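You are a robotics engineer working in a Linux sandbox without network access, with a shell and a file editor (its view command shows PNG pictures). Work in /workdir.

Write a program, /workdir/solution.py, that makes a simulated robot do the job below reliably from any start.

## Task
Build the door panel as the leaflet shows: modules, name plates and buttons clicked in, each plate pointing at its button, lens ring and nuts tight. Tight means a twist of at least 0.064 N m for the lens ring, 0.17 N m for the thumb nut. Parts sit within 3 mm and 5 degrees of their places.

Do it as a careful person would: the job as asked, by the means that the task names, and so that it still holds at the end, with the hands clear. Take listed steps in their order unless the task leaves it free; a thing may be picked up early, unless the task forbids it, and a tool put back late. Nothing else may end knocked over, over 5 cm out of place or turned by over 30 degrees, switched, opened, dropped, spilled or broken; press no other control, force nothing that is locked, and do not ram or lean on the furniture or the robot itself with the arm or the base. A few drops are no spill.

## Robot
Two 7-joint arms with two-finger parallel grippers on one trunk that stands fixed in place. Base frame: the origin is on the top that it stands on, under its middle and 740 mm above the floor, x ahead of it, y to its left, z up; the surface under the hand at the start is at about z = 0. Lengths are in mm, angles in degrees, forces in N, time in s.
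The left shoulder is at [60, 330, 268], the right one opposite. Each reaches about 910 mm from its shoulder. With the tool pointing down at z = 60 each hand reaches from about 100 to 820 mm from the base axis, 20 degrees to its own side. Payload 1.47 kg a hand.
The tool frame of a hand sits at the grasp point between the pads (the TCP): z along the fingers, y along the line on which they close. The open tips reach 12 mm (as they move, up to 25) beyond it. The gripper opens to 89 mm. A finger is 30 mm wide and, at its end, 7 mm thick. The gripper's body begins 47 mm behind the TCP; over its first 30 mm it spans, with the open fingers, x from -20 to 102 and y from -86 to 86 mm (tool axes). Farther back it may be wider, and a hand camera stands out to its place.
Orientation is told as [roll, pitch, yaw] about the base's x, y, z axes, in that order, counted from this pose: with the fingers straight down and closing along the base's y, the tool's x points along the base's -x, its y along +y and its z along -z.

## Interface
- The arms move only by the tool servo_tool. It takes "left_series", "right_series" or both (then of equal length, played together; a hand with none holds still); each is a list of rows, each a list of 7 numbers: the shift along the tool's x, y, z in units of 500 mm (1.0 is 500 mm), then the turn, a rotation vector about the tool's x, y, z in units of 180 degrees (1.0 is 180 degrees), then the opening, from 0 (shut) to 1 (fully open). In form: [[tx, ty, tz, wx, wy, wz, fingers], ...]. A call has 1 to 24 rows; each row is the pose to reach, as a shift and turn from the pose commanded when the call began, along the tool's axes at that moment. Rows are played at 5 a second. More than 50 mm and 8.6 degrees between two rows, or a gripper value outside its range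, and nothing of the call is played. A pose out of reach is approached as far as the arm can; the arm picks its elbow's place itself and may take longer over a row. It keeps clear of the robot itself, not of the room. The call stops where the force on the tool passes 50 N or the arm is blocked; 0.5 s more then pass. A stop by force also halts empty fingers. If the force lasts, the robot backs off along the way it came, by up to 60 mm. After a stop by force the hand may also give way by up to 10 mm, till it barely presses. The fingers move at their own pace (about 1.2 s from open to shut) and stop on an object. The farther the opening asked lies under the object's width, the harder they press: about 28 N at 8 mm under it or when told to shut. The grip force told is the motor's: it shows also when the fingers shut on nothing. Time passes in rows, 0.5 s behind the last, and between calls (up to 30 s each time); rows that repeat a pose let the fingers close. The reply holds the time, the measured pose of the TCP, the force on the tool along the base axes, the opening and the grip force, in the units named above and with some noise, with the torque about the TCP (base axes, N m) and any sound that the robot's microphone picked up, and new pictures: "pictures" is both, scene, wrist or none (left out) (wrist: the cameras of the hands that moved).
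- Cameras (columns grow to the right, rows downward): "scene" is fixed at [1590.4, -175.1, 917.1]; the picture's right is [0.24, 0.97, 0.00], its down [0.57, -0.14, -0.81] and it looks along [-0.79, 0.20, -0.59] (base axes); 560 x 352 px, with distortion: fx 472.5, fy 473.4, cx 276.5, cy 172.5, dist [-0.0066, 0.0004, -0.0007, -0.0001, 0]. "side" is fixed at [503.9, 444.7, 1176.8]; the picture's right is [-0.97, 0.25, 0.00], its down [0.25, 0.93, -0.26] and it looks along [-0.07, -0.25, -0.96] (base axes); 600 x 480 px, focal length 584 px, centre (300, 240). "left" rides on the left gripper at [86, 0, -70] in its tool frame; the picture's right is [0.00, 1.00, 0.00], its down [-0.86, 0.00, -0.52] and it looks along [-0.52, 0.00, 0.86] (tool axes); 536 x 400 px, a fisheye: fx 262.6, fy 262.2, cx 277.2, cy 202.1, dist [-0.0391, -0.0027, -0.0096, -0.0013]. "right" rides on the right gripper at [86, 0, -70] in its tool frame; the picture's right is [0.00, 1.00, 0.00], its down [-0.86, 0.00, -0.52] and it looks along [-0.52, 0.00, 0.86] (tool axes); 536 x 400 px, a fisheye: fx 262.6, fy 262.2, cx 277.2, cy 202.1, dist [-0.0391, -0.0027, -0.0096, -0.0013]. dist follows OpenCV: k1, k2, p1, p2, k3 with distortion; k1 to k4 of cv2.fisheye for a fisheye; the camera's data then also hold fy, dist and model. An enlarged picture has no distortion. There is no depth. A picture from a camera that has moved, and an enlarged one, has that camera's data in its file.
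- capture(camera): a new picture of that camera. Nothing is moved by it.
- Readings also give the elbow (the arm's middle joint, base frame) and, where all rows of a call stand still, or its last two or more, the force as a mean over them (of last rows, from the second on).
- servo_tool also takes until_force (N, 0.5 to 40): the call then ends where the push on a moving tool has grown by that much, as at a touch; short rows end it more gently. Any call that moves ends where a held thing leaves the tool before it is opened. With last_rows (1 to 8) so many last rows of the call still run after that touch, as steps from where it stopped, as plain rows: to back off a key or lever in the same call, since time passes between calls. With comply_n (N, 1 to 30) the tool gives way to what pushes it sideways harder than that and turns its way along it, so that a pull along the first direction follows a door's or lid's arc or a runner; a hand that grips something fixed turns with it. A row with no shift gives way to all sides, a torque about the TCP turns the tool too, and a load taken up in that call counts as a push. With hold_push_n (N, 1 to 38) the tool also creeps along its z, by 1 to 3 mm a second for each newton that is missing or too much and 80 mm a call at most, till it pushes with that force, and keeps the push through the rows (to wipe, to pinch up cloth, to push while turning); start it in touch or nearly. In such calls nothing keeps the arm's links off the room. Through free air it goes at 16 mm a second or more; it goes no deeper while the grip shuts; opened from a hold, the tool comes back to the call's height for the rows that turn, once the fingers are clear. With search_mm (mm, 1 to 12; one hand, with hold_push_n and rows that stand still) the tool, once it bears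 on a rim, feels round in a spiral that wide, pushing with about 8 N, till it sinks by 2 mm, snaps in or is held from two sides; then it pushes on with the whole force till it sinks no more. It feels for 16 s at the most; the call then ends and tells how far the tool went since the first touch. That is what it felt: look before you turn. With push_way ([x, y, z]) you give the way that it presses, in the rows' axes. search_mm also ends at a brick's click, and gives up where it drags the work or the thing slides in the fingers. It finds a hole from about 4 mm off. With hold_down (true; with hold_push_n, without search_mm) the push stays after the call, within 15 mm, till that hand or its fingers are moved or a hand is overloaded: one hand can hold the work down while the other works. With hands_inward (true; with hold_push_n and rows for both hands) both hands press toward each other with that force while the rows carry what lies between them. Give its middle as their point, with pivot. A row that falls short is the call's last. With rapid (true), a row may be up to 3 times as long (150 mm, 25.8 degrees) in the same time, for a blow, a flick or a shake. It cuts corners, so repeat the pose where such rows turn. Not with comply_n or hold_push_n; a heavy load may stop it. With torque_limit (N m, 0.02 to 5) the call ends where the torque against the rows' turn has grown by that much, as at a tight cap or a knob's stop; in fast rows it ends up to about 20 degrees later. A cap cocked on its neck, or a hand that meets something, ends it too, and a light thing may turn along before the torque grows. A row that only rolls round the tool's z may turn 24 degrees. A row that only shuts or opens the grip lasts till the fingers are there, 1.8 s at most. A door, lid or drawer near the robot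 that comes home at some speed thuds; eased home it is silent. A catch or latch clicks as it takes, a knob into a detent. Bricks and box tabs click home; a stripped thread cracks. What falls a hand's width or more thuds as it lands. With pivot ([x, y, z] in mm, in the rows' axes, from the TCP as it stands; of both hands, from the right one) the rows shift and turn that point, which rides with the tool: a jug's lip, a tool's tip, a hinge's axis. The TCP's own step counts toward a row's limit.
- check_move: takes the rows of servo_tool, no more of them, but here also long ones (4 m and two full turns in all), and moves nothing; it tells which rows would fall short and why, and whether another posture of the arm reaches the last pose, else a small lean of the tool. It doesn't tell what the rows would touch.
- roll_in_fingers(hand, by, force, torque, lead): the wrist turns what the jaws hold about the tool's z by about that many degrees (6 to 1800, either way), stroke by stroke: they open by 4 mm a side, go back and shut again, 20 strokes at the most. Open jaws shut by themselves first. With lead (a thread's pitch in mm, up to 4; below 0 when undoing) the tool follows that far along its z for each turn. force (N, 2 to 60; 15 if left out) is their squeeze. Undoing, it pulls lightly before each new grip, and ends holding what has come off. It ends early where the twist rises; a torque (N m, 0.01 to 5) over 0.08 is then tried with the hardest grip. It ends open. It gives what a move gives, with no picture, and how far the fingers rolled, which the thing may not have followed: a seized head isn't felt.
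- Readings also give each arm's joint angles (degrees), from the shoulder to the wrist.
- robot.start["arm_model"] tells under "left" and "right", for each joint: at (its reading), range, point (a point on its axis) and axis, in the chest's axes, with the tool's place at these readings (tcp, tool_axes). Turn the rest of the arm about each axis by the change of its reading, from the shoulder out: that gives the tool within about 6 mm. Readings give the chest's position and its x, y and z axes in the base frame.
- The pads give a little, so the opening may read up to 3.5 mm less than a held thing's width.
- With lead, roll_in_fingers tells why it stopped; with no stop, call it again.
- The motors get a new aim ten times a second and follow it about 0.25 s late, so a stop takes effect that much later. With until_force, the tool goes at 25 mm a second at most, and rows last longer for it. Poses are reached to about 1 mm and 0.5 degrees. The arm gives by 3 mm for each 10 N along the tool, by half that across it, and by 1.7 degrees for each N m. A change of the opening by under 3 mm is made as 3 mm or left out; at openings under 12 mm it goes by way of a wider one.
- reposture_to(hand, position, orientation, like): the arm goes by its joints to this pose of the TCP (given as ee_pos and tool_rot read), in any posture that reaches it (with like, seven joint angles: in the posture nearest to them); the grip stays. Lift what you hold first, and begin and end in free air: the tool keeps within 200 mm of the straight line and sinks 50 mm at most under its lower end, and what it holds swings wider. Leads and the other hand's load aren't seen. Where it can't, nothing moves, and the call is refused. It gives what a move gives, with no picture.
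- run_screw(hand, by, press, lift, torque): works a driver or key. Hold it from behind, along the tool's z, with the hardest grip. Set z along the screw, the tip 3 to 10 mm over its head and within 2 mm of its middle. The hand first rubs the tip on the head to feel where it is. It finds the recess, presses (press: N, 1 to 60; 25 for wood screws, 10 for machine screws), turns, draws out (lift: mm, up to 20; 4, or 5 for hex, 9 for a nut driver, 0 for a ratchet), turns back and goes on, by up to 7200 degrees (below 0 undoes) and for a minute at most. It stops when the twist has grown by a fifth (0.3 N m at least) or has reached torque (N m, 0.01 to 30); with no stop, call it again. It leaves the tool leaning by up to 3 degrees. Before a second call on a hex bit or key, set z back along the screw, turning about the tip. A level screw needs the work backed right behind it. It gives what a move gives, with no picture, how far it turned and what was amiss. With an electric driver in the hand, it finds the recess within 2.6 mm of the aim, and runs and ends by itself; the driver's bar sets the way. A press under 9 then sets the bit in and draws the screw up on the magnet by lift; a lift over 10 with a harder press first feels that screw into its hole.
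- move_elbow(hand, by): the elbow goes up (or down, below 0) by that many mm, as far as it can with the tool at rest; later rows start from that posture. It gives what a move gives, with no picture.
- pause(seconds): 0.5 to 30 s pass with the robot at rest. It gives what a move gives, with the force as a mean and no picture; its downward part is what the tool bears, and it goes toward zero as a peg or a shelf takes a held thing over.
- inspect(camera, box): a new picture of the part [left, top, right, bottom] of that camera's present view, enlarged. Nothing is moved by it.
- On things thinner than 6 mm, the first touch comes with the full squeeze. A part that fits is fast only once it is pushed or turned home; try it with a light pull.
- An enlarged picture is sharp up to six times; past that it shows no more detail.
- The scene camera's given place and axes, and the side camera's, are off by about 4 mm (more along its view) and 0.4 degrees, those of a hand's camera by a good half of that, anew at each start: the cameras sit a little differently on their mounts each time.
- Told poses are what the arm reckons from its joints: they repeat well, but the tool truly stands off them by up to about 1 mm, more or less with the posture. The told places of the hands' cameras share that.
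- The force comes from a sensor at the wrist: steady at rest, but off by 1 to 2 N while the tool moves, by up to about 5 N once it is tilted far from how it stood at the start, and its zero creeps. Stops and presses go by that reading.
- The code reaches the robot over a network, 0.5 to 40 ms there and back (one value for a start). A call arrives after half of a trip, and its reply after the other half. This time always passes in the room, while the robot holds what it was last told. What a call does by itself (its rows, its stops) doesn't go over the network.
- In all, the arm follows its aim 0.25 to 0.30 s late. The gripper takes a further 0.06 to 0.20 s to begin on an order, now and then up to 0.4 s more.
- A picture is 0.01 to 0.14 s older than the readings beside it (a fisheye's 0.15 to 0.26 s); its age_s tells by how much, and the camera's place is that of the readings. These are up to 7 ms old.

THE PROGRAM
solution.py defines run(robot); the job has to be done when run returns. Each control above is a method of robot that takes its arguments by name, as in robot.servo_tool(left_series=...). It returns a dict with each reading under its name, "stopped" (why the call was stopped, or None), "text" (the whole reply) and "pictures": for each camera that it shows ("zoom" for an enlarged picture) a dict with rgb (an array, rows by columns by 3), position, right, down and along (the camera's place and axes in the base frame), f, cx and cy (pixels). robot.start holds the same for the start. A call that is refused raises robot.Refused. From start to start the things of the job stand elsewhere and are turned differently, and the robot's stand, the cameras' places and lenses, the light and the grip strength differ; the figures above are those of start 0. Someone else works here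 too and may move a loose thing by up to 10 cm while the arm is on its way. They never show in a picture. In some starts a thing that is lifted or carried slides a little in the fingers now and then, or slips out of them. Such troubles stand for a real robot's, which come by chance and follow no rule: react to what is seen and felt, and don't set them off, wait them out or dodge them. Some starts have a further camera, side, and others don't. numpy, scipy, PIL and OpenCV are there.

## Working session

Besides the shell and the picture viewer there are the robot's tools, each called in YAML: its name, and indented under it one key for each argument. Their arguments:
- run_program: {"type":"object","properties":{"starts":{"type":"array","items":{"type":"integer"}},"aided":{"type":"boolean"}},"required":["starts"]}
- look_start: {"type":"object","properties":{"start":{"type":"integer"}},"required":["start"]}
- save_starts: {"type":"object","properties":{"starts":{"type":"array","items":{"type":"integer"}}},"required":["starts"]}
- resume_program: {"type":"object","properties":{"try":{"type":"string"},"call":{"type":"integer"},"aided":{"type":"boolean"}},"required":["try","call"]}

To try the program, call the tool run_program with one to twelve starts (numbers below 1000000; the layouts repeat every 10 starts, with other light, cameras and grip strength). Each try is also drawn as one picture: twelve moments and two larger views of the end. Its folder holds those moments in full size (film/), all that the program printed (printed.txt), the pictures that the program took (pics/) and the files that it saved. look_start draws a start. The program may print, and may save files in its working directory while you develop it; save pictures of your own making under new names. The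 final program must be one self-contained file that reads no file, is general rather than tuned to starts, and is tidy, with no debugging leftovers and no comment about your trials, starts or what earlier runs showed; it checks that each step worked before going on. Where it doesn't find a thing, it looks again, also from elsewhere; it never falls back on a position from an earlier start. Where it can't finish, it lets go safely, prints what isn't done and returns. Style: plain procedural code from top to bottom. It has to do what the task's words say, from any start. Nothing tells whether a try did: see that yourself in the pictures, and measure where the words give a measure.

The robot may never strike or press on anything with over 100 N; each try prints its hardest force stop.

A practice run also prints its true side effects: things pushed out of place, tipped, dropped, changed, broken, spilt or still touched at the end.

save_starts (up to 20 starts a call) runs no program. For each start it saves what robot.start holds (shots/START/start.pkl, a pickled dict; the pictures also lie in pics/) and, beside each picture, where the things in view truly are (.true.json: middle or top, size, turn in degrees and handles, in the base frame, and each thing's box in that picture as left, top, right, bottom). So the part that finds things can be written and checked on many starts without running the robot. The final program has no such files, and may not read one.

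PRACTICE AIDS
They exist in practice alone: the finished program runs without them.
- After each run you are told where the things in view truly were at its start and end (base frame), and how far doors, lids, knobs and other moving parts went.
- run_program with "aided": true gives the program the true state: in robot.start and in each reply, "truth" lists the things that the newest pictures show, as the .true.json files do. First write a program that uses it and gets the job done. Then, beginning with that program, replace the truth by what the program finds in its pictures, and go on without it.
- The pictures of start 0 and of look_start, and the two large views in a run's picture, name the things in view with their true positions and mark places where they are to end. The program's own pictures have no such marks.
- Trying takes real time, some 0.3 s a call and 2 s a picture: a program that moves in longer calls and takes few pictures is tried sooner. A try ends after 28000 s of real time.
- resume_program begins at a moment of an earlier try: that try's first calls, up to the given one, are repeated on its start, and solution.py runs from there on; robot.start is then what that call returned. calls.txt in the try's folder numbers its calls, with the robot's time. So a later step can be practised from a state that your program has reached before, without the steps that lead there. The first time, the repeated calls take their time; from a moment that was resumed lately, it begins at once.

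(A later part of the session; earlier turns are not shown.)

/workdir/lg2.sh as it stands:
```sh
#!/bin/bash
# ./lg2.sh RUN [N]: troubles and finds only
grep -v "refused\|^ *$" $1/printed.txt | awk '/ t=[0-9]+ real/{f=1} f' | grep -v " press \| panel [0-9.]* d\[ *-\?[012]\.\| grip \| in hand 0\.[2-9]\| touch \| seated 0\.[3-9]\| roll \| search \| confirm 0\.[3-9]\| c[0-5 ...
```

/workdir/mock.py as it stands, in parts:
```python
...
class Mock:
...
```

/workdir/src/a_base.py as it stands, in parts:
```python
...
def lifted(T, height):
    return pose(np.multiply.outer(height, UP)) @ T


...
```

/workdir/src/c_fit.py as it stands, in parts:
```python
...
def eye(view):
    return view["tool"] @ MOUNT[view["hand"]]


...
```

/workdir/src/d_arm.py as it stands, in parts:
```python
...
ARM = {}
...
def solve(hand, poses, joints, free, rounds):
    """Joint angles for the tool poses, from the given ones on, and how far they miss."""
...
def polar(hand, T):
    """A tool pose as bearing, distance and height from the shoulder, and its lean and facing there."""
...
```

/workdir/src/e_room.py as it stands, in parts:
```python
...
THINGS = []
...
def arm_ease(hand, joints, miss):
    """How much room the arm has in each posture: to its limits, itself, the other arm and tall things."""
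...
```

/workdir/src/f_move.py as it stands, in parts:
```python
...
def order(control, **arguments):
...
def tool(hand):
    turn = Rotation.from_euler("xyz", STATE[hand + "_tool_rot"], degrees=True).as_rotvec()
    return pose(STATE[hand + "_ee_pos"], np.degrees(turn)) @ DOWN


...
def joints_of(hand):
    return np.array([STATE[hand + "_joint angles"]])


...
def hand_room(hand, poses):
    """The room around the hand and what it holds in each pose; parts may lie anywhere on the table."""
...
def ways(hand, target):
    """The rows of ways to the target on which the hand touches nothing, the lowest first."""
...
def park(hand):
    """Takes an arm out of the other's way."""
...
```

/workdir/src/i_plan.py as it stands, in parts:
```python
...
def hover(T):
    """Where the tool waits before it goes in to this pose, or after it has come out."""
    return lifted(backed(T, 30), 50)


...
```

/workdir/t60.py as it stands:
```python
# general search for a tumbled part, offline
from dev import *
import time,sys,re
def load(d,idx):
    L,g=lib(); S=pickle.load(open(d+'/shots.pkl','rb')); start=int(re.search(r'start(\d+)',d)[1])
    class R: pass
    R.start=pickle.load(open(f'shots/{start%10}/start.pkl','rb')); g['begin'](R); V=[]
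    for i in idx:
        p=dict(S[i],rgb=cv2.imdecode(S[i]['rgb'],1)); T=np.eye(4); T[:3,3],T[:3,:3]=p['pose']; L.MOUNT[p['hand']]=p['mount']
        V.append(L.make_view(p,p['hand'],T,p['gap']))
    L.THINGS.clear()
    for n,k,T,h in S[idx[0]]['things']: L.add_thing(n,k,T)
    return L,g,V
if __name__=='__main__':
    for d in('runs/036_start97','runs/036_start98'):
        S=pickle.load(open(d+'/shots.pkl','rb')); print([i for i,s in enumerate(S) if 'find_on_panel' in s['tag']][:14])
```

```bash
cd /workdir; for s in 160 161 162 163 164 165 166 167 169; do echo "== $s"; ./lg2.sh runs/045_start$s | cut -c1-140 | head -14; done
```

```text
== 160
reader: the fingers did not close on the reader
 424 reader 0.72 d[ 561.7 -174.3 8. ] r[ 0. 0. 139.3] 
 702 green plate 0.43 d[114.4 58.5 0. ] r[-0. 0. 22.6] 
button: the fingers met something on the way to the button
button: the right hand finds no free way
block: the block slipped out of the fingers
 1057 block 0.57 d[381.4 155.4 8. ] r[ -0. -0. -148.] 
end 1589.7 real 3068 done 16
== 161
ring: the ring slipped out of the fingers
 379 ring 0.71 d[ 630.6 -148.5 8. ] r[ -0. 0. 134.8] 
white plate t=488 right c10.5 w15 A[ 89 538 38 0 0 -124] B[ 62 610 46 0 0 3]
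white plate: the fingers did not close on the white plate
 533 white plate 0.55 d[-13.8 221.4 9. ] r[ 45.7 -81.3 45.7] 
white plate t=533 right c12.2 w15 A[ 97 539 34 24 -18 -128] B[ 63 597 42 -25 -16 122]
white plate t=583 left c11.8 w30 A[-21 306 40 -40 -20 -64] B[-32 698 39 -43 -13 107]
 659 white plate 0.51 d[645.2 -57.7 8. ] r[-0. -0. 74.3] 
white plate: the white plate slipped out of the fingers
 740 white plate 0.53 d[589.8 -42.4 8. ] r[-0. 0. 89.] 
block: the block slipped out of the fingers
 1154 block 0.57 d[414.2 226. 8. ] r[ 0.7 -0.3 123. ] 
nut t=1396 left c8.7 w23 A[ 26 211 32 -39 -11 106] B[ -24 437 40 -44 9 -101]
 1476 nut 0.50 d[448.9 138.9 8. ] r[ -0. 0. 123.1] 
== 162
nut: the fingers met something on the way to the nut
nut: the nut does not get tight
 1505 seated 0.29 d[ 0. -0. -0.3] r[ 0. -0. 0.] 
end 1510.8 real 2974 done 16
== 163
white plate t=546 right c9.7 w15 A[ 91 489 38 0 0 -127] B[ 66 597 46 0 0 99]
white plate t=579 left c10.3 w30 A[-22 264 40 -45 -6 97] B[-36 681 39 -34 -30 -49]
 647 white plate 0.58 d[611.5 -95.4 8. ] r[ -0. -0. -83.9] 
 1064 seated 0.17 d[-0.1 0.1 0.5] r[ 0.4 -0.1 -0.4] 
end 1552.4 real 3082 done 16
== 164
camera: the fingers did not close on the camera
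 351 camera 0.60 d[ 617. -222.8 8. ] r[ -0. -0. -150.1] 
end 1483.4 real 3019 done 16
== 165
 953 in hand 0.19 d[ 0.2 0.1 -0.3] r[ 0.1 -0.7 -0.1] 
 983 in hand 0.15 d[ 1.3 -0. -0.7] r[-0. -2.8 0.1] 
 997 seated 0.15 d[ 0.1 -0.1 -0.4] r[-0. 0.1 -0.7] 
 1531 leaflet 0.62 d[ 3.5 -0. 0.6] r[-0.2 1.2 1.1] 
 1626 leaflet 0.68 d[-0.3 -0.3 -1.4] r[-0.2 -0. 0.2] 
end 1631.6 real 3195 done 16
== 166
camera: the camera slipped out of the fingers
 321 camera 0.63 d[ 468. -390.1 0. ] r[ 0. -0. -166.] 
 1401 seated 0.26 d[-0. 0. -0.1] r[-0. -0. 0.] 
end 1403.8 real 2765 done 16
== 167
rail: the rail slipped out of the fingers
 834 rail 0.35 d[496.5 69.5 8. ] r[ 0. 0. 135.3] 
block: the block slipped out of the fingers
 1007 block 0.70 d[380.2 224.8 8. ] r[-0. -0. 94.5] 
end 1544.3 real 2901 done 16
== 169
green plate t=720 right c6.5 w30 A[ 83 318 37 15 -2 -99] B[ 48 453 76 -15 1 87]
rail: the rail lies the other way round
 1028 seated 0.22 d[-0.1 -0. -0.6] r[-0.8 -0.1 -0.2] 
 1507 seated 0.26 d[-0. 0. -0.1] r[-0. -0. -0.] 
end 1510.2 real 2929 done 16
```

View /workdir/runs/045_start168/film.png

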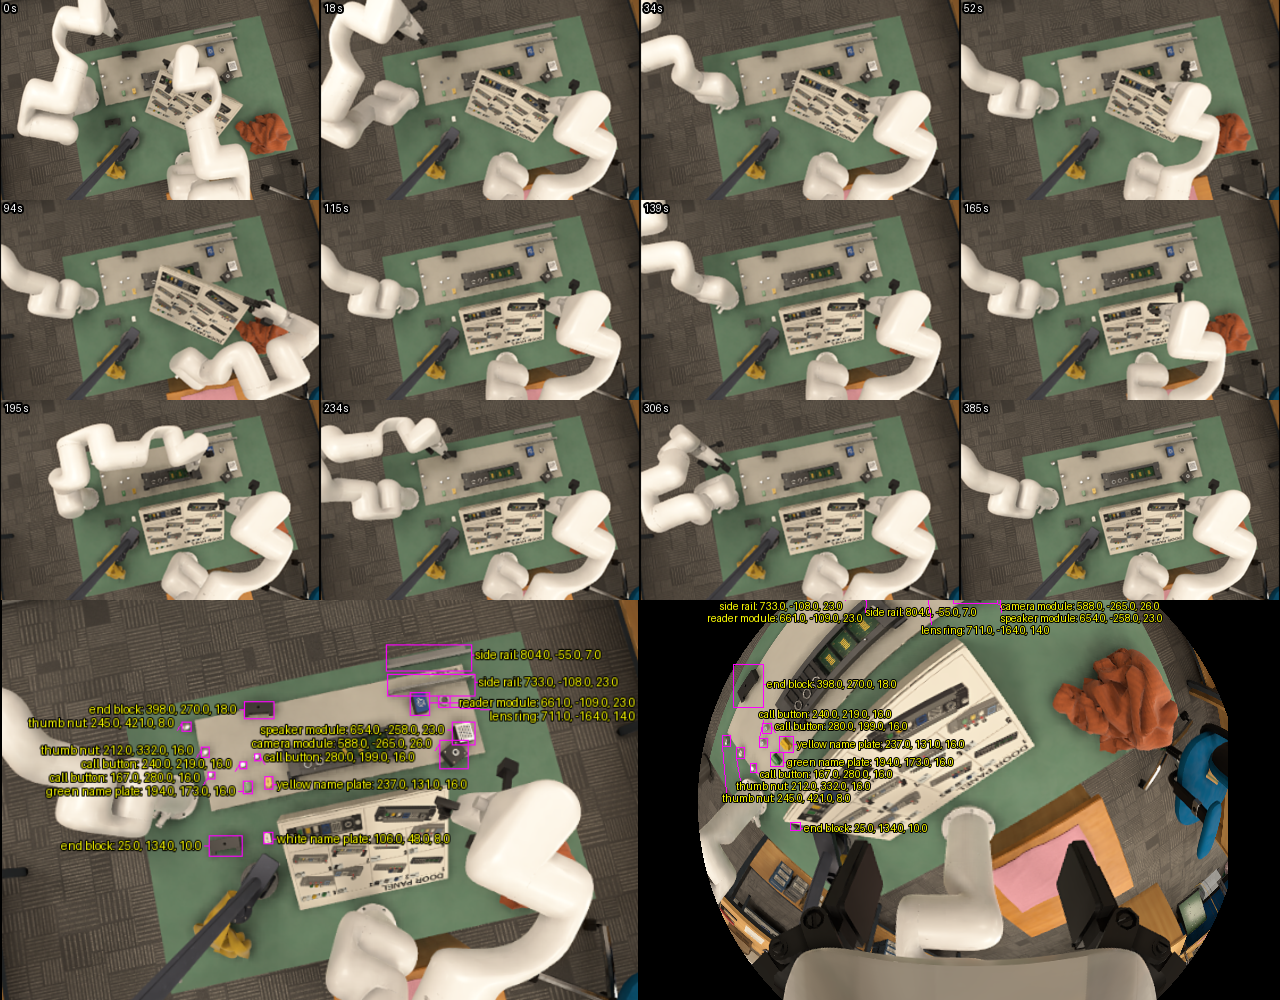

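```bash
cd /workdir; ./lg.py runs/045_start168 0 400 | cut -c1-220 | tail -30; tail -32 runs/045_start168/calls.txt | cut -c1-230; grep -v refused runs/045_start168/printed.txt | tail -20 | cut -c1-200
```

```text
   90 grip -2.40 d[-0.8 -0.5 0.4] r[0.1 0.1 1.1]
   107 touch 26.80 d[ 0.3 -2. 1.2] r[ 0.3 0.1 -0.1] row 18 : TOUCH F[-0.6, 0.1, -0.2]
   160 leaflet 0.54 d[-2.2 2.4 -3.3] r[-0.1 0.1 -0.7]
   274 rail 0.58 d[ 733.7 -107.4 9. ] r[ -0.2 -0.9 133.9]
   274 camera 0.52 d[ 588. -264.5 8.4] r[ -0.1 -0.1 -107.6]
   274 block 0.52 d[401.4 274.2 7.3] r[-0. 1.5 36.3]
   274 speaker 0.51 d[ 654. -257.7 8. ] r[ -0. 0. 136.9]
   274 block 0.49 d[ 28.8 138.2 0. ] r[-0. 0. 43.2]
   319 reader 0.71 d[ 661. -109.1 8. ] r[ -0. 0. -45.]
   319 rail 0.39 d[793.6 -65.3 7.4] r[ 38. 90.9 107.6]
Giving up: the right hand finds no free way. Parts not in place: camera, speaker, reader, ring, white plate, yellow plate, green plate, button, button, button, rail, rail
end 385.3 real 1214 done 0
213 309.8 s servo_tool
214 313.1 s reposture_to
215 313.2 s check_move
216 316.4 s servo_tool
217 316.4 s inspect
218 316.7 s check_move
219 318.7 s servo_tool
220 318.8 s inspect
221 348.8 s check_move
222 350.6 s servo_tool
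223 350.6 s inspect
224 351.1 s check_move
225 352.8 s servo_tool
226 352.8 s inspect
227 353.5 s check_move
228 355.5 s servo_tool
229 355.6 s inspect
230 356.1 s check_move
231 358.1 s servo_tool
232 358.2 s inspect
233 359.5 s check_move
234 364.6 s servo_tool
235 366.8 s servo_tool
236 366.9 s inspect
237 370.1 s reposture_to
238 370.2 s check_move
239 372.4 s servo_tool
240 372.5 s inspect
241 377.5 s servo_tool
242 377.7 s check_move
243 382.4 s servo_tool
244 385.3 s reposture_to
   90 grip -2.40 d[-0.8 -0.5  0.4] r[0.1 0.1 1.1] 
   107 touch 26.80 d[ 0.3 -2.   1.2] r[ 0.3  0.1 -0.1] row 18 : TOUCH F[-0.6, 0.1, -0.2]
   160 leaflet 0.54 d[-2.2  2.4 -3.3] r[-0.1  0.1 -0.7] 
   274 rail 0.58 d[ 733.7 -107.4    9. ] r[ -0.2  -0.9 133.9] 
   274 camera 0.52 d[ 588.  -264.5    8.4] r[  -0.1   -0.1 -107.6] 
   274 block 0.52 d[401.4 274.2   7.3] r[-0.   1.5 36.3] 
   274 speaker 0.51 d[ 654.  -257.7    8. ] r[ -0.    0.  136.9] 
   274 block 0.49 d[ 28.8 138.2   0. ] r[-0.   0.  43.2] 
   319 reader 0.71 d[ 661.  -109.1    8. ] r[ -0.   0. -45.] 
   319 rail 0.39 d[793.6 -65.3   7.4] r[ 38.   90.9 107.6] 
Giving up: the right hand finds no free way. Parts not in place: camera, speaker, reader, ring, white plate, yellow plate, green plate, button, button, button, rail, rail, block, block, nut, nut
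                                                                                                                                                                                                        
end 385.3 real 1214 done 0
```

```bash
cd /workdir; cat src/d_arm.py src/e_room.py; cat src/jj_leaflet.py; cat x/dbg.py | cut -c1-220
```

```text
# ---------------------------------------------------------------- the arms

HANDS = ("left", "right")
OTHER = {"left": "right", "right": "left"}
MIRROR = {"left": -1, "right": 1}
ELBOWS = (0, -25, 25, -50, 50, -115, -135, -155)  # beyond 90, the shoulder's housing goes to the outer side
PARKED = {"left": ((65, 540, 380, 0, 0, 0), -115), "right": ((8, 290, 430, 0, 0, 0), 0)}  # polar pose and elbow
ARM = {}


def learn_arm(hand, start):
    model = start["arm_model"][hand]
    chest = pose_of_axes(*start["chest axes"], start["chest position"])
    points = apply(chest, model["point"])
    ARM[hand] = dict(at=np.array(model["at"]), range=np.array(model["range"]), points=points, shoulder=points[1],
                     axes=unit(np.array(model["axis"]) @ chest[:3, :3].T),
                     tcp=chest @ pose_of_axes(*model["tool_axes"], model["tcp"]))
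    home = from_polar(hand, PARKED[hand][0])
    ARM[hand].update(home=home, parked=posture(hand, home[None], PARKED[hand][1])[0])


def forward(hand, joints):
    """The joints' points and axes and the tool's pose, for each row of joint angles."""
    arm = ARM[hand]
    steps = pose(arm["points"], arm["axes"] * (joints - arm["at"])[..., None]) @ pose(-arm["points"])
    for k in range(1, 7):
        steps[:, k] = steps[:, k - 1] @ steps[:, k]
    points, axes = ((steps[..., :3, :3] @ arm[key][..., None])[..., 0] for key in ("points", "axes"))
    return points + steps[..., :3, 3], axes, steps[:, 6] @ arm["tcp"]


def solve(hand, poses, joints, free, rounds):
    """Joint angles for the tool poses, from the given ones on, and how far they miss."""
    for _ in range(rounds):
        points, axes, T = forward(hand, joints)
        error = np.c_[poses[:, :3, 3] - T[:, :3, 3], 300 * np.radians(turn_of(poses @ inverse(T)))]
        J = np.concatenate([np.cross(axes, T[:, None, :3, 3] - points), 300 * axes], 2) * free[:, None]
        step = np.degrees(J @ np.linalg.solve(np.swapaxes(J, 1, 2) @ J + 50 * np.eye(6), error[..., None]))[..., 0]
        joints = joints + step / np.maximum(np.abs(step).max(1, keepdims=True) / 30, 1)
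    return joints, length(error)


def polar(hand, T):
    """A tool pose as bearing, distance and height from the shoulder, and its lean and facing there."""
    out = T[..., :3, 3] - ARM[hand]["shoulder"] * (1, 1, 0)
    local = spin(-heading(out)) @ T
    lean = turn_onto(-UP, local[..., :3, 2])
    facing = heading((pose(turn=-lean) @ local)[..., :3, 0])
    return np.stack([heading(out), length(out[..., :2]), out[..., 2], lean[..., 0], lean[..., 1], facing], -1)


def from_polar(hand, p):
    p = np.asarray(p, float)
    shift, lean = p[..., [1, 0, 2]] * (1, 0, 1), p[..., 3:6] * (1, 1, 0)
    foot = pose(ARM[hand]["shoulder"] * (1, 1, 0))
    return foot @ spin(p[..., 0]) @ pose(shift, lean) @ spin(p[..., 5] + 180) @ DOWN


def posture(hand, poses, elbow):
    """The joint angles for each tool pose with the elbow swung by this angle, and how far they miss."""
    p = polar(hand, poses)
    joints = np.tile(vec(0, 15 if abs(elbow) < 90 else -15, elbow, 110, 0, 55, 0), (len(poses), 1))
    joints[:, 0], joints[:, 6] = MIRROR[hand] * p[:, 0] - elbow, -MIRROR[hand] * p[:, 5]
    return solve(hand, poses, joints, vec(1, 1, 0, 1, 1, 1, 1), 12)


def arm_balls(hand, joints):
    """Balls that fill the arm, from its column to the hand, four to a link: centres and radii."""
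    points, axes, T = forward(hand, joints)
    shoulder, top, elbow, wrist, flange = (points[:, k] for k in (1, 2, 3, 5, 6))
    side, hinge, nod = (MIRROR[hand] * axes[:, k] for k in (1, 3, 5))
    upper, fore, z = unit(top - shoulder), MIRROR[hand] * axes[:, 4], T[:, :3, 2]
    knee = wrist - fore * np.sum(fore * (wrist - elbow), 1, keepdims=True)
    links = ((shoulder - 220 * UP, shoulder - 90 * UP, 52), (shoulder - 25 * side, shoulder + 65 * side, 56),
             (shoulder + 60 * side + 75 * upper, shoulder + 20 * side + 150 * upper, 68),
             (shoulder + 180 * upper, top - 30 * upper, 50), (elbow + 20 * hinge, elbow - 65 * hinge, 62),
             (0.4 * elbow + 0.6 * knee - 50 * hinge + 50 * fore, knee + 130 * fore, 50),
             (knee + 170 * fore, wrist - 60 * fore, 42), (wrist - 45 * nod, wrist + 45 * nod, 42),
             (flange - 110 * z, flange + 60 * z, 44), (apply(T, (0, 0, -30)), apply(T, (70, 0, -100)), 50))
    shares = np.linspace(0, 1, 4)
    return (np.stack([a + (b - a) * s for a, b, _ in links for s in shares], 1),
            np.repeat([radius for *_, radius in links], len(shares)))


# ---------------------------------------------------------------- what stands where
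# A thing has a name, a kind, a shape and a pose. While a hand holds it, "hand" names that hand
# and "hold" is the tool's pose in the thing's frame.

THINGS = []
ARM_MARGIN = dict(leaflet=8, trunk=8, panel=8, table=35)


def add_thing(name, kind, T):
    THINGS.append(dict(name=name, kind=kind, form=SHAPES[kind], pose=T, hand=None, hold=None, done=False, tried=[],
                       margin=0))
    return THINGS[-1]


def things_of(*kinds):
    return [thing for thing in THINGS if thing["kind"] in kinds]


def resting(*but):
    """The things that no hand holds, without the given ones."""
    return [thing for thing in THINGS if not thing["hand"] and not any(thing is other for other in but)]


def held(hand):
    return next((thing for thing in THINGS if thing["hand"] == hand), None)


def centre(thing):
    return apply(thing["pose"], thing["form"]["middle"])


def corners_of(thing):
    return apply(thing["pose"], thing["form"]["corners"])


def clearance(form, poses, things, far=25.0):
    """The least distance of a shape from the things in each of its poses, up to far."""
    room = np.full(len(poses), far, float)
    for thing in things:
        other, relative = thing["form"], inverse(thing["pose"]) @ poses
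        spread = apply(relative, form["corners"]) - other["middle"]
        outside = np.maximum(spread.min(1), -spread.max(1)) - other["size"] / 2
        near = np.flatnonzero((outside.max(1) < room) & (room > -3))
        if len(near):
            inward = distance(other["solids"], apply(relative[near], form["points"])).min(1)
            outward = distance(form["solids"], apply(inverse(relative[near]), other["points"])).min(1)
            room[near] = np.minimum(room[near], np.minimum(inward, outward))
    return room


def arm_ease(hand, joints, miss):
    """How much room the arm has in each posture: to its limits, itself, the other arm and tall things."""
    low, high = ARM[hand]["range"].T
    ease = np.minimum(joints - low, high - joints).min(1) - 5
    ease = np.minimum(ease, np.minimum(joints[:, 3] - 38, joints[:, 5] - 4))  # elbow and wrist stay bent
    balls, radii = arm_balls(hand, joints)
    other = arm_balls(OTHER[hand], joints_of(OTHER[hand]) if held(OTHER[hand]) else ARM[OTHER[hand]]["parked"])[0]
    for others, sizes, own in ((balls[:, :12], radii[:12], np.r_[24:36]), (other, radii + 12, np.r_[24:36, 39])):
        apart = length(others[:, :, None] - balls[:, None, own]) - sizes[:, None] - radii[own]
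        ease = np.minimum(ease, apart.min((1, 2)))
    for thing in things_of(*ARM_MARGIN):
        if not thing["hand"]:
            room = distance(thing["form"]["solids"], apply(inverse(thing["pose"]), balls[:, 4:36])) - radii[4:36]
            ease = np.minimum(ease, room.min(1) - ARM_MARGIN[thing["kind"]])
    return np.where(miss < 1, ease, -100)


def strain(joints, ease):
    """A cost for postures with little room left, a swung elbow, or the wrist rolled far or nearly straight."""
    return (np.maximum(12 - ease, 0) / 6 + np.abs(joints[:, 2]) / 70 + np.maximum(np.abs(joints[:, 6]) - 110, 0) / 25
            + np.maximum(30 - joints[:, 5], 0) / 15)


def best_posture(hand, poses):
    """For each tool pose the joint angles with the least strain, and that strain (infinite if there are none)."""
    best, least = np.zeros((len(poses), 7)), np.full(len(poses), np.inf)
    hopeful = length(apply(poses, (0, 0, -230)) - ARM[hand]["shoulder"]) < 720
    for elbow in ELBOWS:
        todo = np.flatnonzero(hopeful & (least > abs(elbow) / 70 + 0.3))
        if len(todo):
            joints, miss = posture(hand, poses[todo], elbow)
            ease = arm_ease(hand, joints, miss)
            cost = np.where(ease > 0, strain(joints, ease), np.inf)
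            better = cost < least[todo]
            best[todo[better]], least[todo[better]] = joints[better], cost[better]
    return best, least


# ---------------------------------------------------------------- a leaflet that lies in the way
# The leaflet's stand may have toppled onto the chassis, where it lies like a tent. A level hand then
# takes it by an end of its ridge, one finger inside, and sets it down behind the panel for the while.

RIDGE_WIDTH, BALANCE = 30, vec(0, 104, -40)
RIDGE = pose((0, 11.2, -9.1), (-30, 0, 0))
RIDGE_HOLDS = np.concatenate([RIDGE @ pose((-195 * end, 0, 0), (0, 90 * end, 0)) @ spin([0, 180]) for end in (1, -1)])
EAVES = np.concatenate([np.linspace((-210, y, z), (210, y, z), 200) for y, z in ((302, -3), (95, -166.5))])


def floor_under(points):
    """The height of the table, the mat or the panel with its parts under each point."""
    back, floor = inverse(panel()["pose"]), 0
    local = apply(back, points)[..., :2]
    for thing in things_of("mat", "panel") + [thing for thing in THINGS if thing["done"]]:
        for corners in (apply(back @ thing["pose"], body["corners"]) for body in thing["form"]["solids"]):
            inside = np.all((local > corners.min(0)[:2]) & (local < corners.max(0)[:2]), -1)
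            floor = np.maximum(floor, inside * (corners[:, 2].max() + MAT_TOP))
    return floor


def come_to_rest(T):
    """The pose in which the leaflet lies lowest when it is let down from about this one."""
    poses = turned_about(T, apply(T, BALANCE), list(product(range(-20, 21), range(-20, 21), [0])))
    eaves = apply(poses, EAVES)
    poses = lifted(poses, (floor_under(eaves) - eaves[..., 2]).max(1))
    return poses[np.argmin(apply(poses, BALANCE)[:, 2])]


def places_aside(leaflet, views):
    """Free places for the leaflet behind the panel, the roomiest first."""
    grid = cells((-450, 95), (350, 500))
    taken = (clutter(views, grid, screens()) > 0.5) & ~footprints([leaflet], grid, 3)
    crowd = np.exp(-ndimage.distance_transform_edt(~ndimage.binary_opening(taken, np.ones((6, 6)))) * CELL / 20)
    far_off = pose(apply(panel()["pose"], (0, 600, 0)) - centre(leaflet)) @ leaflet["pose"]
    flat = inverse(panel()["pose"]) @ come_to_rest(far_off)
    flat = spin(-wrap(2 * heading(flat[:3, 0])) / 2) @ pose(-apply(flat, BALANCE) * (1, 1, 0)) @ flat
    x, y, turn = np.array(list(product(range(-200, 101, 20), range(160, 381, 10), range(-20, 21, 5))), float).T
    poses = pose(np.c_[x, y, 0 * x]) @ spin(turn) @ flat
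    under = apply(poses, np.linspace(*EAVES.reshape(2, -1, 3)[:, np.r_[0:200:10, -1]], 12).reshape(-1, 3))
    costs = 0.2 * np.abs(x) - under[..., 1].min(1) + 2000 * sample(crowd, (under - grid[0, 0])[..., :2] / CELL).mean(1)
    behind = (under[..., 1].min(1) > 100) & (under[..., 1].max(1) < 490)
    poses = panel()["pose"] @ poses[behind][np.argsort(costs[behind])]
    return poses[clearance(leaflet["form"], poses, things_of("trunk", "column")) > 15]


def before_ridge(tools):
    """Where the tool waits outside the leaflet: tipped forward, so that the wrist needs less room behind it."""
    tools = backed(tools, 45)
    return turned_about(tools, tools[..., :3, 3], 0.22 * turn_onto(tools[..., :3, 2], -UP))


def ridge_costs(leaflet, T):
    """What each hold on the ridge costs each hand, while the leaflet lies in this pose or hangs over it."""
    now, leaflet["pose"], tools = leaflet["pose"], T, T @ RIDGE_HOLDS
    stops = before_ridge(tools), backed(tools, 15), lifted(tools, 100)
    costs = [np.max([best_posture(hand, stop)[1] for stop in stops], 0) for hand in HANDS]
    leaflet["pose"] = now
    return np.array(costs)


def leave_ridge(hand):
    set_fingers(hand, FULL_GAP)
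    outside = before_ridge(tool(hand))
    glide(hand, backed(tool(hand), 15), 15)
    glide(hand, outside, 8)


def lower_leaflet(hand, goal):
    """Lets the held leaflet down and draws the fingers out of it."""
    leaflet = held(hand)
    glide(hand, lifted(goal, 40) @ leaflet["hold"], 8)
    touch(hand, lifted(goal, -10) @ leaflet["hold"], 6, 2.5)
    note("touch", leaflet, gap(hand), inverse(goal) @ leaflet["pose"])
    leaflet.update(hand=None, pose=goal)
    leave_ridge(hand)


def carry_leaflet(leaflet, goals):
    """Takes the leaflet by its ridge and lets it down at one of the goals, an early one if it can."""
    start, tools = leaflet["pose"], leaflet["pose"] @ RIDGE_HOLDS
    taking = ridge_costs(leaflet, start) + [reluctance(leaflet, hand, tools) + np.zeros(4) for hand in HANDS]
    costs = np.array([taking + ridge_costs(leaflet, goal) + rank / 25 for rank, goal in enumerate(goals[:100])])
    if np.isinf(costs).all():
        raise Trouble("no hand can move the leaflet")
    rank, which, k = np.unravel_index(np.argmin(costs), costs.shape)
    hand = HANDS[which]
    leaflet["tried"].append((hand, tools[k]))
    go(hand, before_ridge(tools[k]), FULL_GAP)
    try:
        grip(hand, leaflet, RIDGE_HOLDS[k], RIDGE_WIDTH, 20, 15)
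        glide(hand, lifted(tool(hand), 100), 6)
        lower_leaflet(hand, goals[rank] if travel(hand, lifted(goals[rank], 100) @ leaflet["hold"]) else start)
    except Trouble:
        if held(hand):
            lower_leaflet(hand, come_to_rest(leaflet["pose"]))
        else:
            leave_ridge(hand)
        raise


def see_leaflet(leaflet):
    """Surveys the table, fits the leaflet anew, and returns the views."""
    form, views = leaflet["form"], overviews(SURVEY)
    starts = [T for T in (leaflet["pose"], find_leaflet(views)) if T is not None]
    fits = [fit(form, T, views, (8, 8, 8, 2, 2, 2), (12, 9, 6, 4, 3, 2, 2)) for T in starts]
    note("leaflet", leaflet, edge_score(form, fits[0], views, (), 2.5), inverse(leaflet["pose"]) @ fits[0])
    leaflet.update(pose=max(fits, key=lambda T: edge_score(form, T, views, (), 2.5)), lost=False)
    return views


def move_leaflet(leaflet, goals):
    """Brings the leaflet to one of the goals, and returns new views of the table."""
    leaflet["tried"] = []
    for _ in range(3):
        try:
            carry_leaflet(leaflet, goals)
        except Trouble as trouble:
            print(f"leaflet: {trouble}")
        views = see_leaflet(leaflet)
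        if np.any(length(apply(goals, BALANCE) - apply(leaflet["pose"], BALANCE)) < 20):
            return views
    raise Trouble("the leaflet is not where it should be")


def clear_panel(views):
    """Moves the leaflet aside if it lies on the panel; returns views of the table as it is then."""
    for leaflet in things_of("leaflet"):
        if clearance(leaflet["form"], leaflet["pose"][None], [panel()])[0] < 20:
            leaflet["home"] = leaflet["pose"]
            return move_leaflet(leaflet, places_aside(leaflet, views))
    return views


def put_leaflet_back():
    for leaflet in things_of("leaflet"):
        if "home" in leaflet:
            see_leaflet(leaflet)
            move_leaflet(leaflet, come_to_rest(leaflet["home"])[None])


# ================= development only
import pickle, time
SHOTS = []
T0 = time.time()
_make_view = make_view
def make_view(picture, hand, T, g):
    v = _make_view(picture, hand, T, g)
    import inspect as _i
    tag = "<".join(f.function for f in _i.stack()[2:5])
    SHOTS.append(dict(picture, rgb=cv2.imencode('.png', picture['rgb'])[1], tag=tag, hand=hand, pose=(T[:3, 3], T[:3, :3]), gap=g, mount=MOUNT[hand].copy(), joints=STATE[hand + "_joint angles"],
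                      time=STATE["time"], truth=STATE.get("truth"), things=[(t["name"], t["kind"], t["pose"].copy(), t["hand"]) for t in THINGS]))
    v["index"] = len(SHOTS) - 1
    return v
def dump():
    pickle.dump(SHOTS, open('shots.pkl', 'wb'))
    pickle.dump(([(t["name"], t["kind"], t["pose"]) for t in THINGS], MOUNT), open('things.pkl', 'wb'))
np.set_printoptions(suppress=True, linewidth=200)
_order = order
def order(control, **arguments):
    r = _order(control, **arguments)
    if r["stopped"] and not any(k in str(r["stopped"]) for k in ("as much as was asked", "left the tool", "it sank", "rose to the torque")): print("!! STOP", STATE["time"], control, {k: v for k, v in arguments.items() if
    if "leant" in r["text"]: print("!! LEANT", control, extra(r), STATE["left_joint angles"], STATE["right_joint angles"])
    return r
def extra(r): return " | ".join(l for l in r["text"].split("\n") if l and not l.startswith(("left_", "right_", "time", "chest", "left joints", "right joints")))
def st(h, tag=""):
    r = STATE
    print(f"{tag} t={r['time']} real={time.time()-T0:.0f} p={r[h+'_ee_pos']} rpy={r[h+'_tool_rot']} F={r[h+'_wrist_force']} T={r[h+'_ft_torque']} gap={r[h+'_finger_gap']} q={r[h+'_joint angles']}", extra(r))
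def show(T): return f"{T[:3,3].round(2)} yaw {heading(T[:3,0]):.2f} tilt {angle_between(T[:3,2],UP):.2f}"

_in_reach = in_reach
def in_reach(hand, poses):
    ok = _in_reach(hand, poses)
    if not ok:
        q = joints_of(hand)
        for T in poses: q = solve(hand, T[None], q, np.ones(7), 4)[0]
        t = STATE["text"]; print("   refused:", hand, len(poses), t[t.find("(row"):][:85].replace("\n", " "), joints_of(hand)[0].round(), q[0].round(), polar(hand, poses[-1]).round())
    return ok

_reposture = reposture
def reposture(h, T, q):
    q0 = joints_of(h)[0]
    try: _reposture(h, T, q)
    except Trouble: print("   reposture REFUSED", h, q0.round()[:3], q.round()[:3], bool(held(h)), T[2, 3].round()); raise
    if np.abs(joints_of(h)[0] - q).max() > 15: print("   reposture off", h, q0.round()[:3], q.round()[:3], joints_of(h)[0].round()[:3], bool(held(h)))
def note(tag, thing, value, T):
    print(f"   {STATE['time']:.0f} {tag} {value:.2f} d{T[:3,3].round(1)} r{turn_of(T).round(1)}", brief() if tag in ("touch", "search", "press", "roll") else "")
def brief():
    t = extra(STATE)
    for a, b in (("the force on the tool changed by as much as was asked", "TOUCH"), ("stopped in ", ""), ("the twist at the wrist rose to the torque asked for", "TIGHT")): t = t.replace(a, b)
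    import re
    return re.sub(r"hardest press of base[^|]*\|?|the (left|right) tool went |stops so far[^|]*\|?|; the commanded[^|]*|\((left|right) hand\)", "", t)[:130] + f" F{max((STATE[h + '_wrist_force'] for h in HANDS), key=leng
def say(p):
    h = p["hand"]; A, B = p["start"] @ p["hold"], p["goal"] @ p["hold"]
    print(f"{p['thing']['name']} t={STATE['time']:.0f} real={time.time()-T0:.0f} {h} c{p['cost']:.1f} w{p['width']} tip{apply(p['hold'], (0, 0, tip_reach(p['width']))).round(1)} A{polar(h, A).round().astype(int)} B{polar

CHECKS = []
def checkpoint(tag):
    CHECKS.append(dict(tag=tag, time=STATE["time"], things=[{k: v for k, v in t.items() if k != "form"} for t in THINGS], mount=dict(MOUNT), arm=ARM, opening=dict(OPENING),
                       lens={h: dict(l, rgb=l["rgb"].shape) for h, l in LENS.items()}))
    CHECKS[-1] = pickle.loads(pickle.dumps(CHECKS[-1])); pickle.dump(CHECKS, open('checks.pkl', 'wb'))
def restore(robot, c):
    STATE.update(robot.start, robot=robot, clicks=0, rounds=1); ARM.update(c["arm"]); MOUNT.update(c["mount"]); OPENING.update(c["opening"])
    LENS.update({h: dict(l, rgb=np.zeros(l["rgb"], np.uint8)) for h, l in c["lens"].items()})
    THINGS[:] = [dict(dict(tried=[], margin=0), **t, form=SHAPES[t["kind"]]) for t in c["things"]]
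    for h in HANDS:
        home = from_polar(h, PARKED[h][0]); ARM[h].update(home=home, parked=posture(h, home[None], PARKED[h][1])[0])
    order("pause", seconds=0.5)
_install = install
def install(name, *a):
    checkpoint(name); return _install(name, *a)
```

```bash
cd /workdir; cat > t89.py <<'E'
from t60 import *
np.set_printoptions(suppress=True,linewidth=200)
d='runs/045_start168'
S=pickle.load(open(d+'/shots.pkl','rb'))
L,g,V=load(d,[len(S)-1])
for i,s in list(enumerate(S))[-14:]:
    T=np.eye(4); T[:3,3],T[:3,:3]=s['pose']
    print(i,s['time'],s['hand'],s['tag'][:30],L.polar(s['hand'],T).round(),np.round(s['joints']))
E
python3 t89.py; grep refused runs/045_start168/printed.txt | tail -8 | cut -c1-260; grep -c refused runs/045_start168/printed.txt;  grep -n "REFUSED" runs/045_start168/printed.txt | tail; cat mock.py | head -70 | cut -c1-200
```

```text
51 249.7 left study<find_parts<look_around [-70. 236. 124. -35.  -4.  26.] [ 76. -36. -38. 167.  16.  56.  -8.]
52 252.2 left study<find_parts<look_around [-28. 195. 123. -31.  19. -12.] [ 57. -34. -54. 159.  -2.  71. -24.]
53 256.3 left study<find_parts<look_around [-92. 187. 142. -12.  13.  -6.] [ 89. -41.  -8. 165.   4.  71. -16.]
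54 261.9 left study<find_parts<look_around [-122.  188.  124.   30.   19.   13.] [ 99. -34.  48. 160.   0.  72.  26.]
55 270.9 left study<find_parts<look_around [  4. 176. 144.   1.  29.  -1.] [ 43. -37. -45. 155. -18.  84.  21.]
56 273.7 left study<find_parts<look_around [ 32. 144. 123. -27.  23. -21.] [  8. -66. -68. 163. -28.  86.  -5.]
57 316.4 right study<find_parts<look_around [ 20. 604. 137.   0.   1.   0.] [12. 32. 10. 89. -6. 61.  3.]
58 318.7 right study<find_parts<look_around [ 14. 621. 122.  34.  11.  -2.] [ -7.  52.  17.  62.  18.  84. -11.]
59 350.6 right study<find_parts<look_around [ 15. 702. 129.  12.  -5.  -1.] [ 6. 50. 10. 62.  5. 64. -4.]
60 352.8 right study<find_parts<look_around [ 19. 689. 121. -14. -13.   1.] [ 25.  41.  -3.  80. -17.  48.  13.]
61 355.5 right study<find_parts<look_around [ 10. 533. 137.  -0.   1.   0.] [ 10.  18.   0. 109.  -0.  54.  -0.]
62 358.1 right study<find_parts<look_around [  4. 508. 112.  28. -11.  -1.] [-10.  14.   5. 124.  42.  44. -40.]
63 366.8 right study<find_parts<look_around [ 94. 234. 129.   7. -11. -35.] [ 60. -64.  34. 176.  46.  62.  -3.]
64 372.4 right study<find_parts<look_around [109. 248. 106. -23. -12. -78.] [134. -40.  -9. 175. -44.  49. 127.]
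0
import pickle,numpy as np
class Mock:
    class Refused(Exception): pass
    def __init__(s,g,start):
        s.g=g; s.start=pickle.load(open(f'shots/{start}/start.pkl','rb')); s.q={h:np.array([s.start[h+'_joint angles']]) for h in('left','right')}
        s.gap={h:88.8 for h in s.q}; s.t=0; s.calls=0; s.width={h:0 for h in s.q}; s.minease=99
    def T(s,h): return s.g['forward'](h,s.q[h])[2][0]
    def reply(s,text='',stopped=None,**k):
        g=s.g; r=dict(time=round(s.t,1),text=text,stopped=stopped,pictures={}); s.calls+=1
        for h in s.q:
            T=s.T(h); r[h+'_ee_pos']=T[:3,3].round(1).tolist(); r[h+'_tool_rot']=g['Rotation'].from_matrix((T@g['DOWN'])[:3,:3]).as_euler('xyz',degrees=True).round(1).tolist()
            r[h+'_joint angles']=s.q[h][0].round(1).tolist(); r[h+'_finger_gap']=s.gap[h]; r[h+'_wrist_force']=[0,0,0]; r[h+'_ft_torque']=[0,0,0]; r[h+'_grasp_force']=0
        r.update(k); return r
    def servo_tool(s,left_series=None,right_series=None,**o):
        g=s.g
        for h,rows in(('left',left_series),('right',right_series)):
            if not rows: continue
            assert 1<=len(rows)<=24,len(rows)
            T0=s.T(h); last=np.eye(4)
            for r in np.array(rows):
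                D=g['pose'](r[:3]*500,r[3:6]*180); E=g['inverse'](last)@D; last=D; w=g['turn_of'](E)
                assert np.linalg.norm(E[:3,3])<=50 and (np.linalg.norm(w)<=8.6 or (np.linalg.norm(w[:2])<.5 and abs(w[2])<=24.01)),(E,w)
                s.q[h],m=g['solve'](h,(T0@D)[None],s.q[h],np.ones(7),6); s.gap[h]=max(r[6]*88.8,s.width[h] if r[6]*88.8<s.width[h]-2 and s.gap[h]>=s.width[h] else 0); s.t+=.2
                e=g['arm_ease'](h,s.q[h],m)[0]
                if e<-8: print('   MOCK ease',h,round(e),s.q[h].round())
        s.t+=.5
        return s.reply('snap' if len(left_series or right_series)==2 else '')
    def roll_in_fingers(s,hand,**k): s.gap[hand]+=8; s.t+=60; return s.reply('rose to the torque')
    def check_move(s,**k): return s.reply('every row is in reach')
    def move_elbow(s,**k): return s.reply()
    def pause(s,**k): return s.reply()
    def reposture_to(s,hand,position,orientation,like): s.q[hand]=np.array([like]); s.t+=2; return s.reply()
    def inspect(s,camera,box):
        assert 0<=box[0]<box[2]<=536 and 0<=box[1]<box[3]<=400,box
        L=s.start['pictures'][camera]; f=L['f']; a=(np.array(box,float).reshape(2,2)-(L['cx'],L['cy']))/f; a=np.tan(a); F=536/(a[1]-a[0]).mean()
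        return s.reply(pictures={'zoom':dict(rgb=np.zeros((536,536,3),np.uint8),f=F,cx=-a[0,0]*F,cy=-a[0,1]*F)})
def load():
    g={'__name__':'sol'}; exec(compile(open('solution.py').read(),'solution.py','exec'),g); return g
if __name__=='__main__':
    import sys
    g=load(); m=Mock(g,int(sys.argv[1])); g['run'](m); print(m.t,m.calls)
```

```bash
cd /workdir; cat > t90.py <<'E'
from t60 import *
from mock import Mock
np.set_printoptions(suppress=True,linewidth=200)
d='runs/045_start168'
S=pickle.load(open(d+'/shots.pkl','rb'))
L,g,V=load(d,[len(S)-1]); th=list(L.THINGS)
m=Mock(g,8); g['begin'](m); L.THINGS[:]=th
m.q['right']=np.array([S[-1]['joints']]); m.q['left']=L.ARM['left']['parked'].copy(); L.order('pause',seconds=1)
h='right'
print('ease now',L.arm_ease(h,L.joints_of(h),np.zeros(1)),'room',L.hand_room(h,L.tool(h)[None]))
for name,T in (('home',L.ARM[h]['home']),('hover',L.hover(L.tool(h))),('up',L.lifted(L.tool(h),100))):
    W=list(L.ways(h,T)); print(name,len(W))
    for poses in W[:4]:
        q=L.joints_of(h); E=[]
        for P in poses:
            q,miss=L.solve(h,P[None],q,np.ones(7),4); E.append(int(L.arm_ease(h,q,miss)[0]))
        print('  ',E)
try: L.park(h); print('ok')
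except L.Trouble as e: print(e)
E
python3 t90.py
```

```text
ease now [1.3] room [19.68020114]
home 0
hover 1
   [4, 8]
up 7
   [3, 7, 11]
   [3, 7, 11, 11, 11]
   [4, 9, 15, 15, 11]
   [4, 9, 15, 22, 22, 16, 11]
the right hand finds no free way
```

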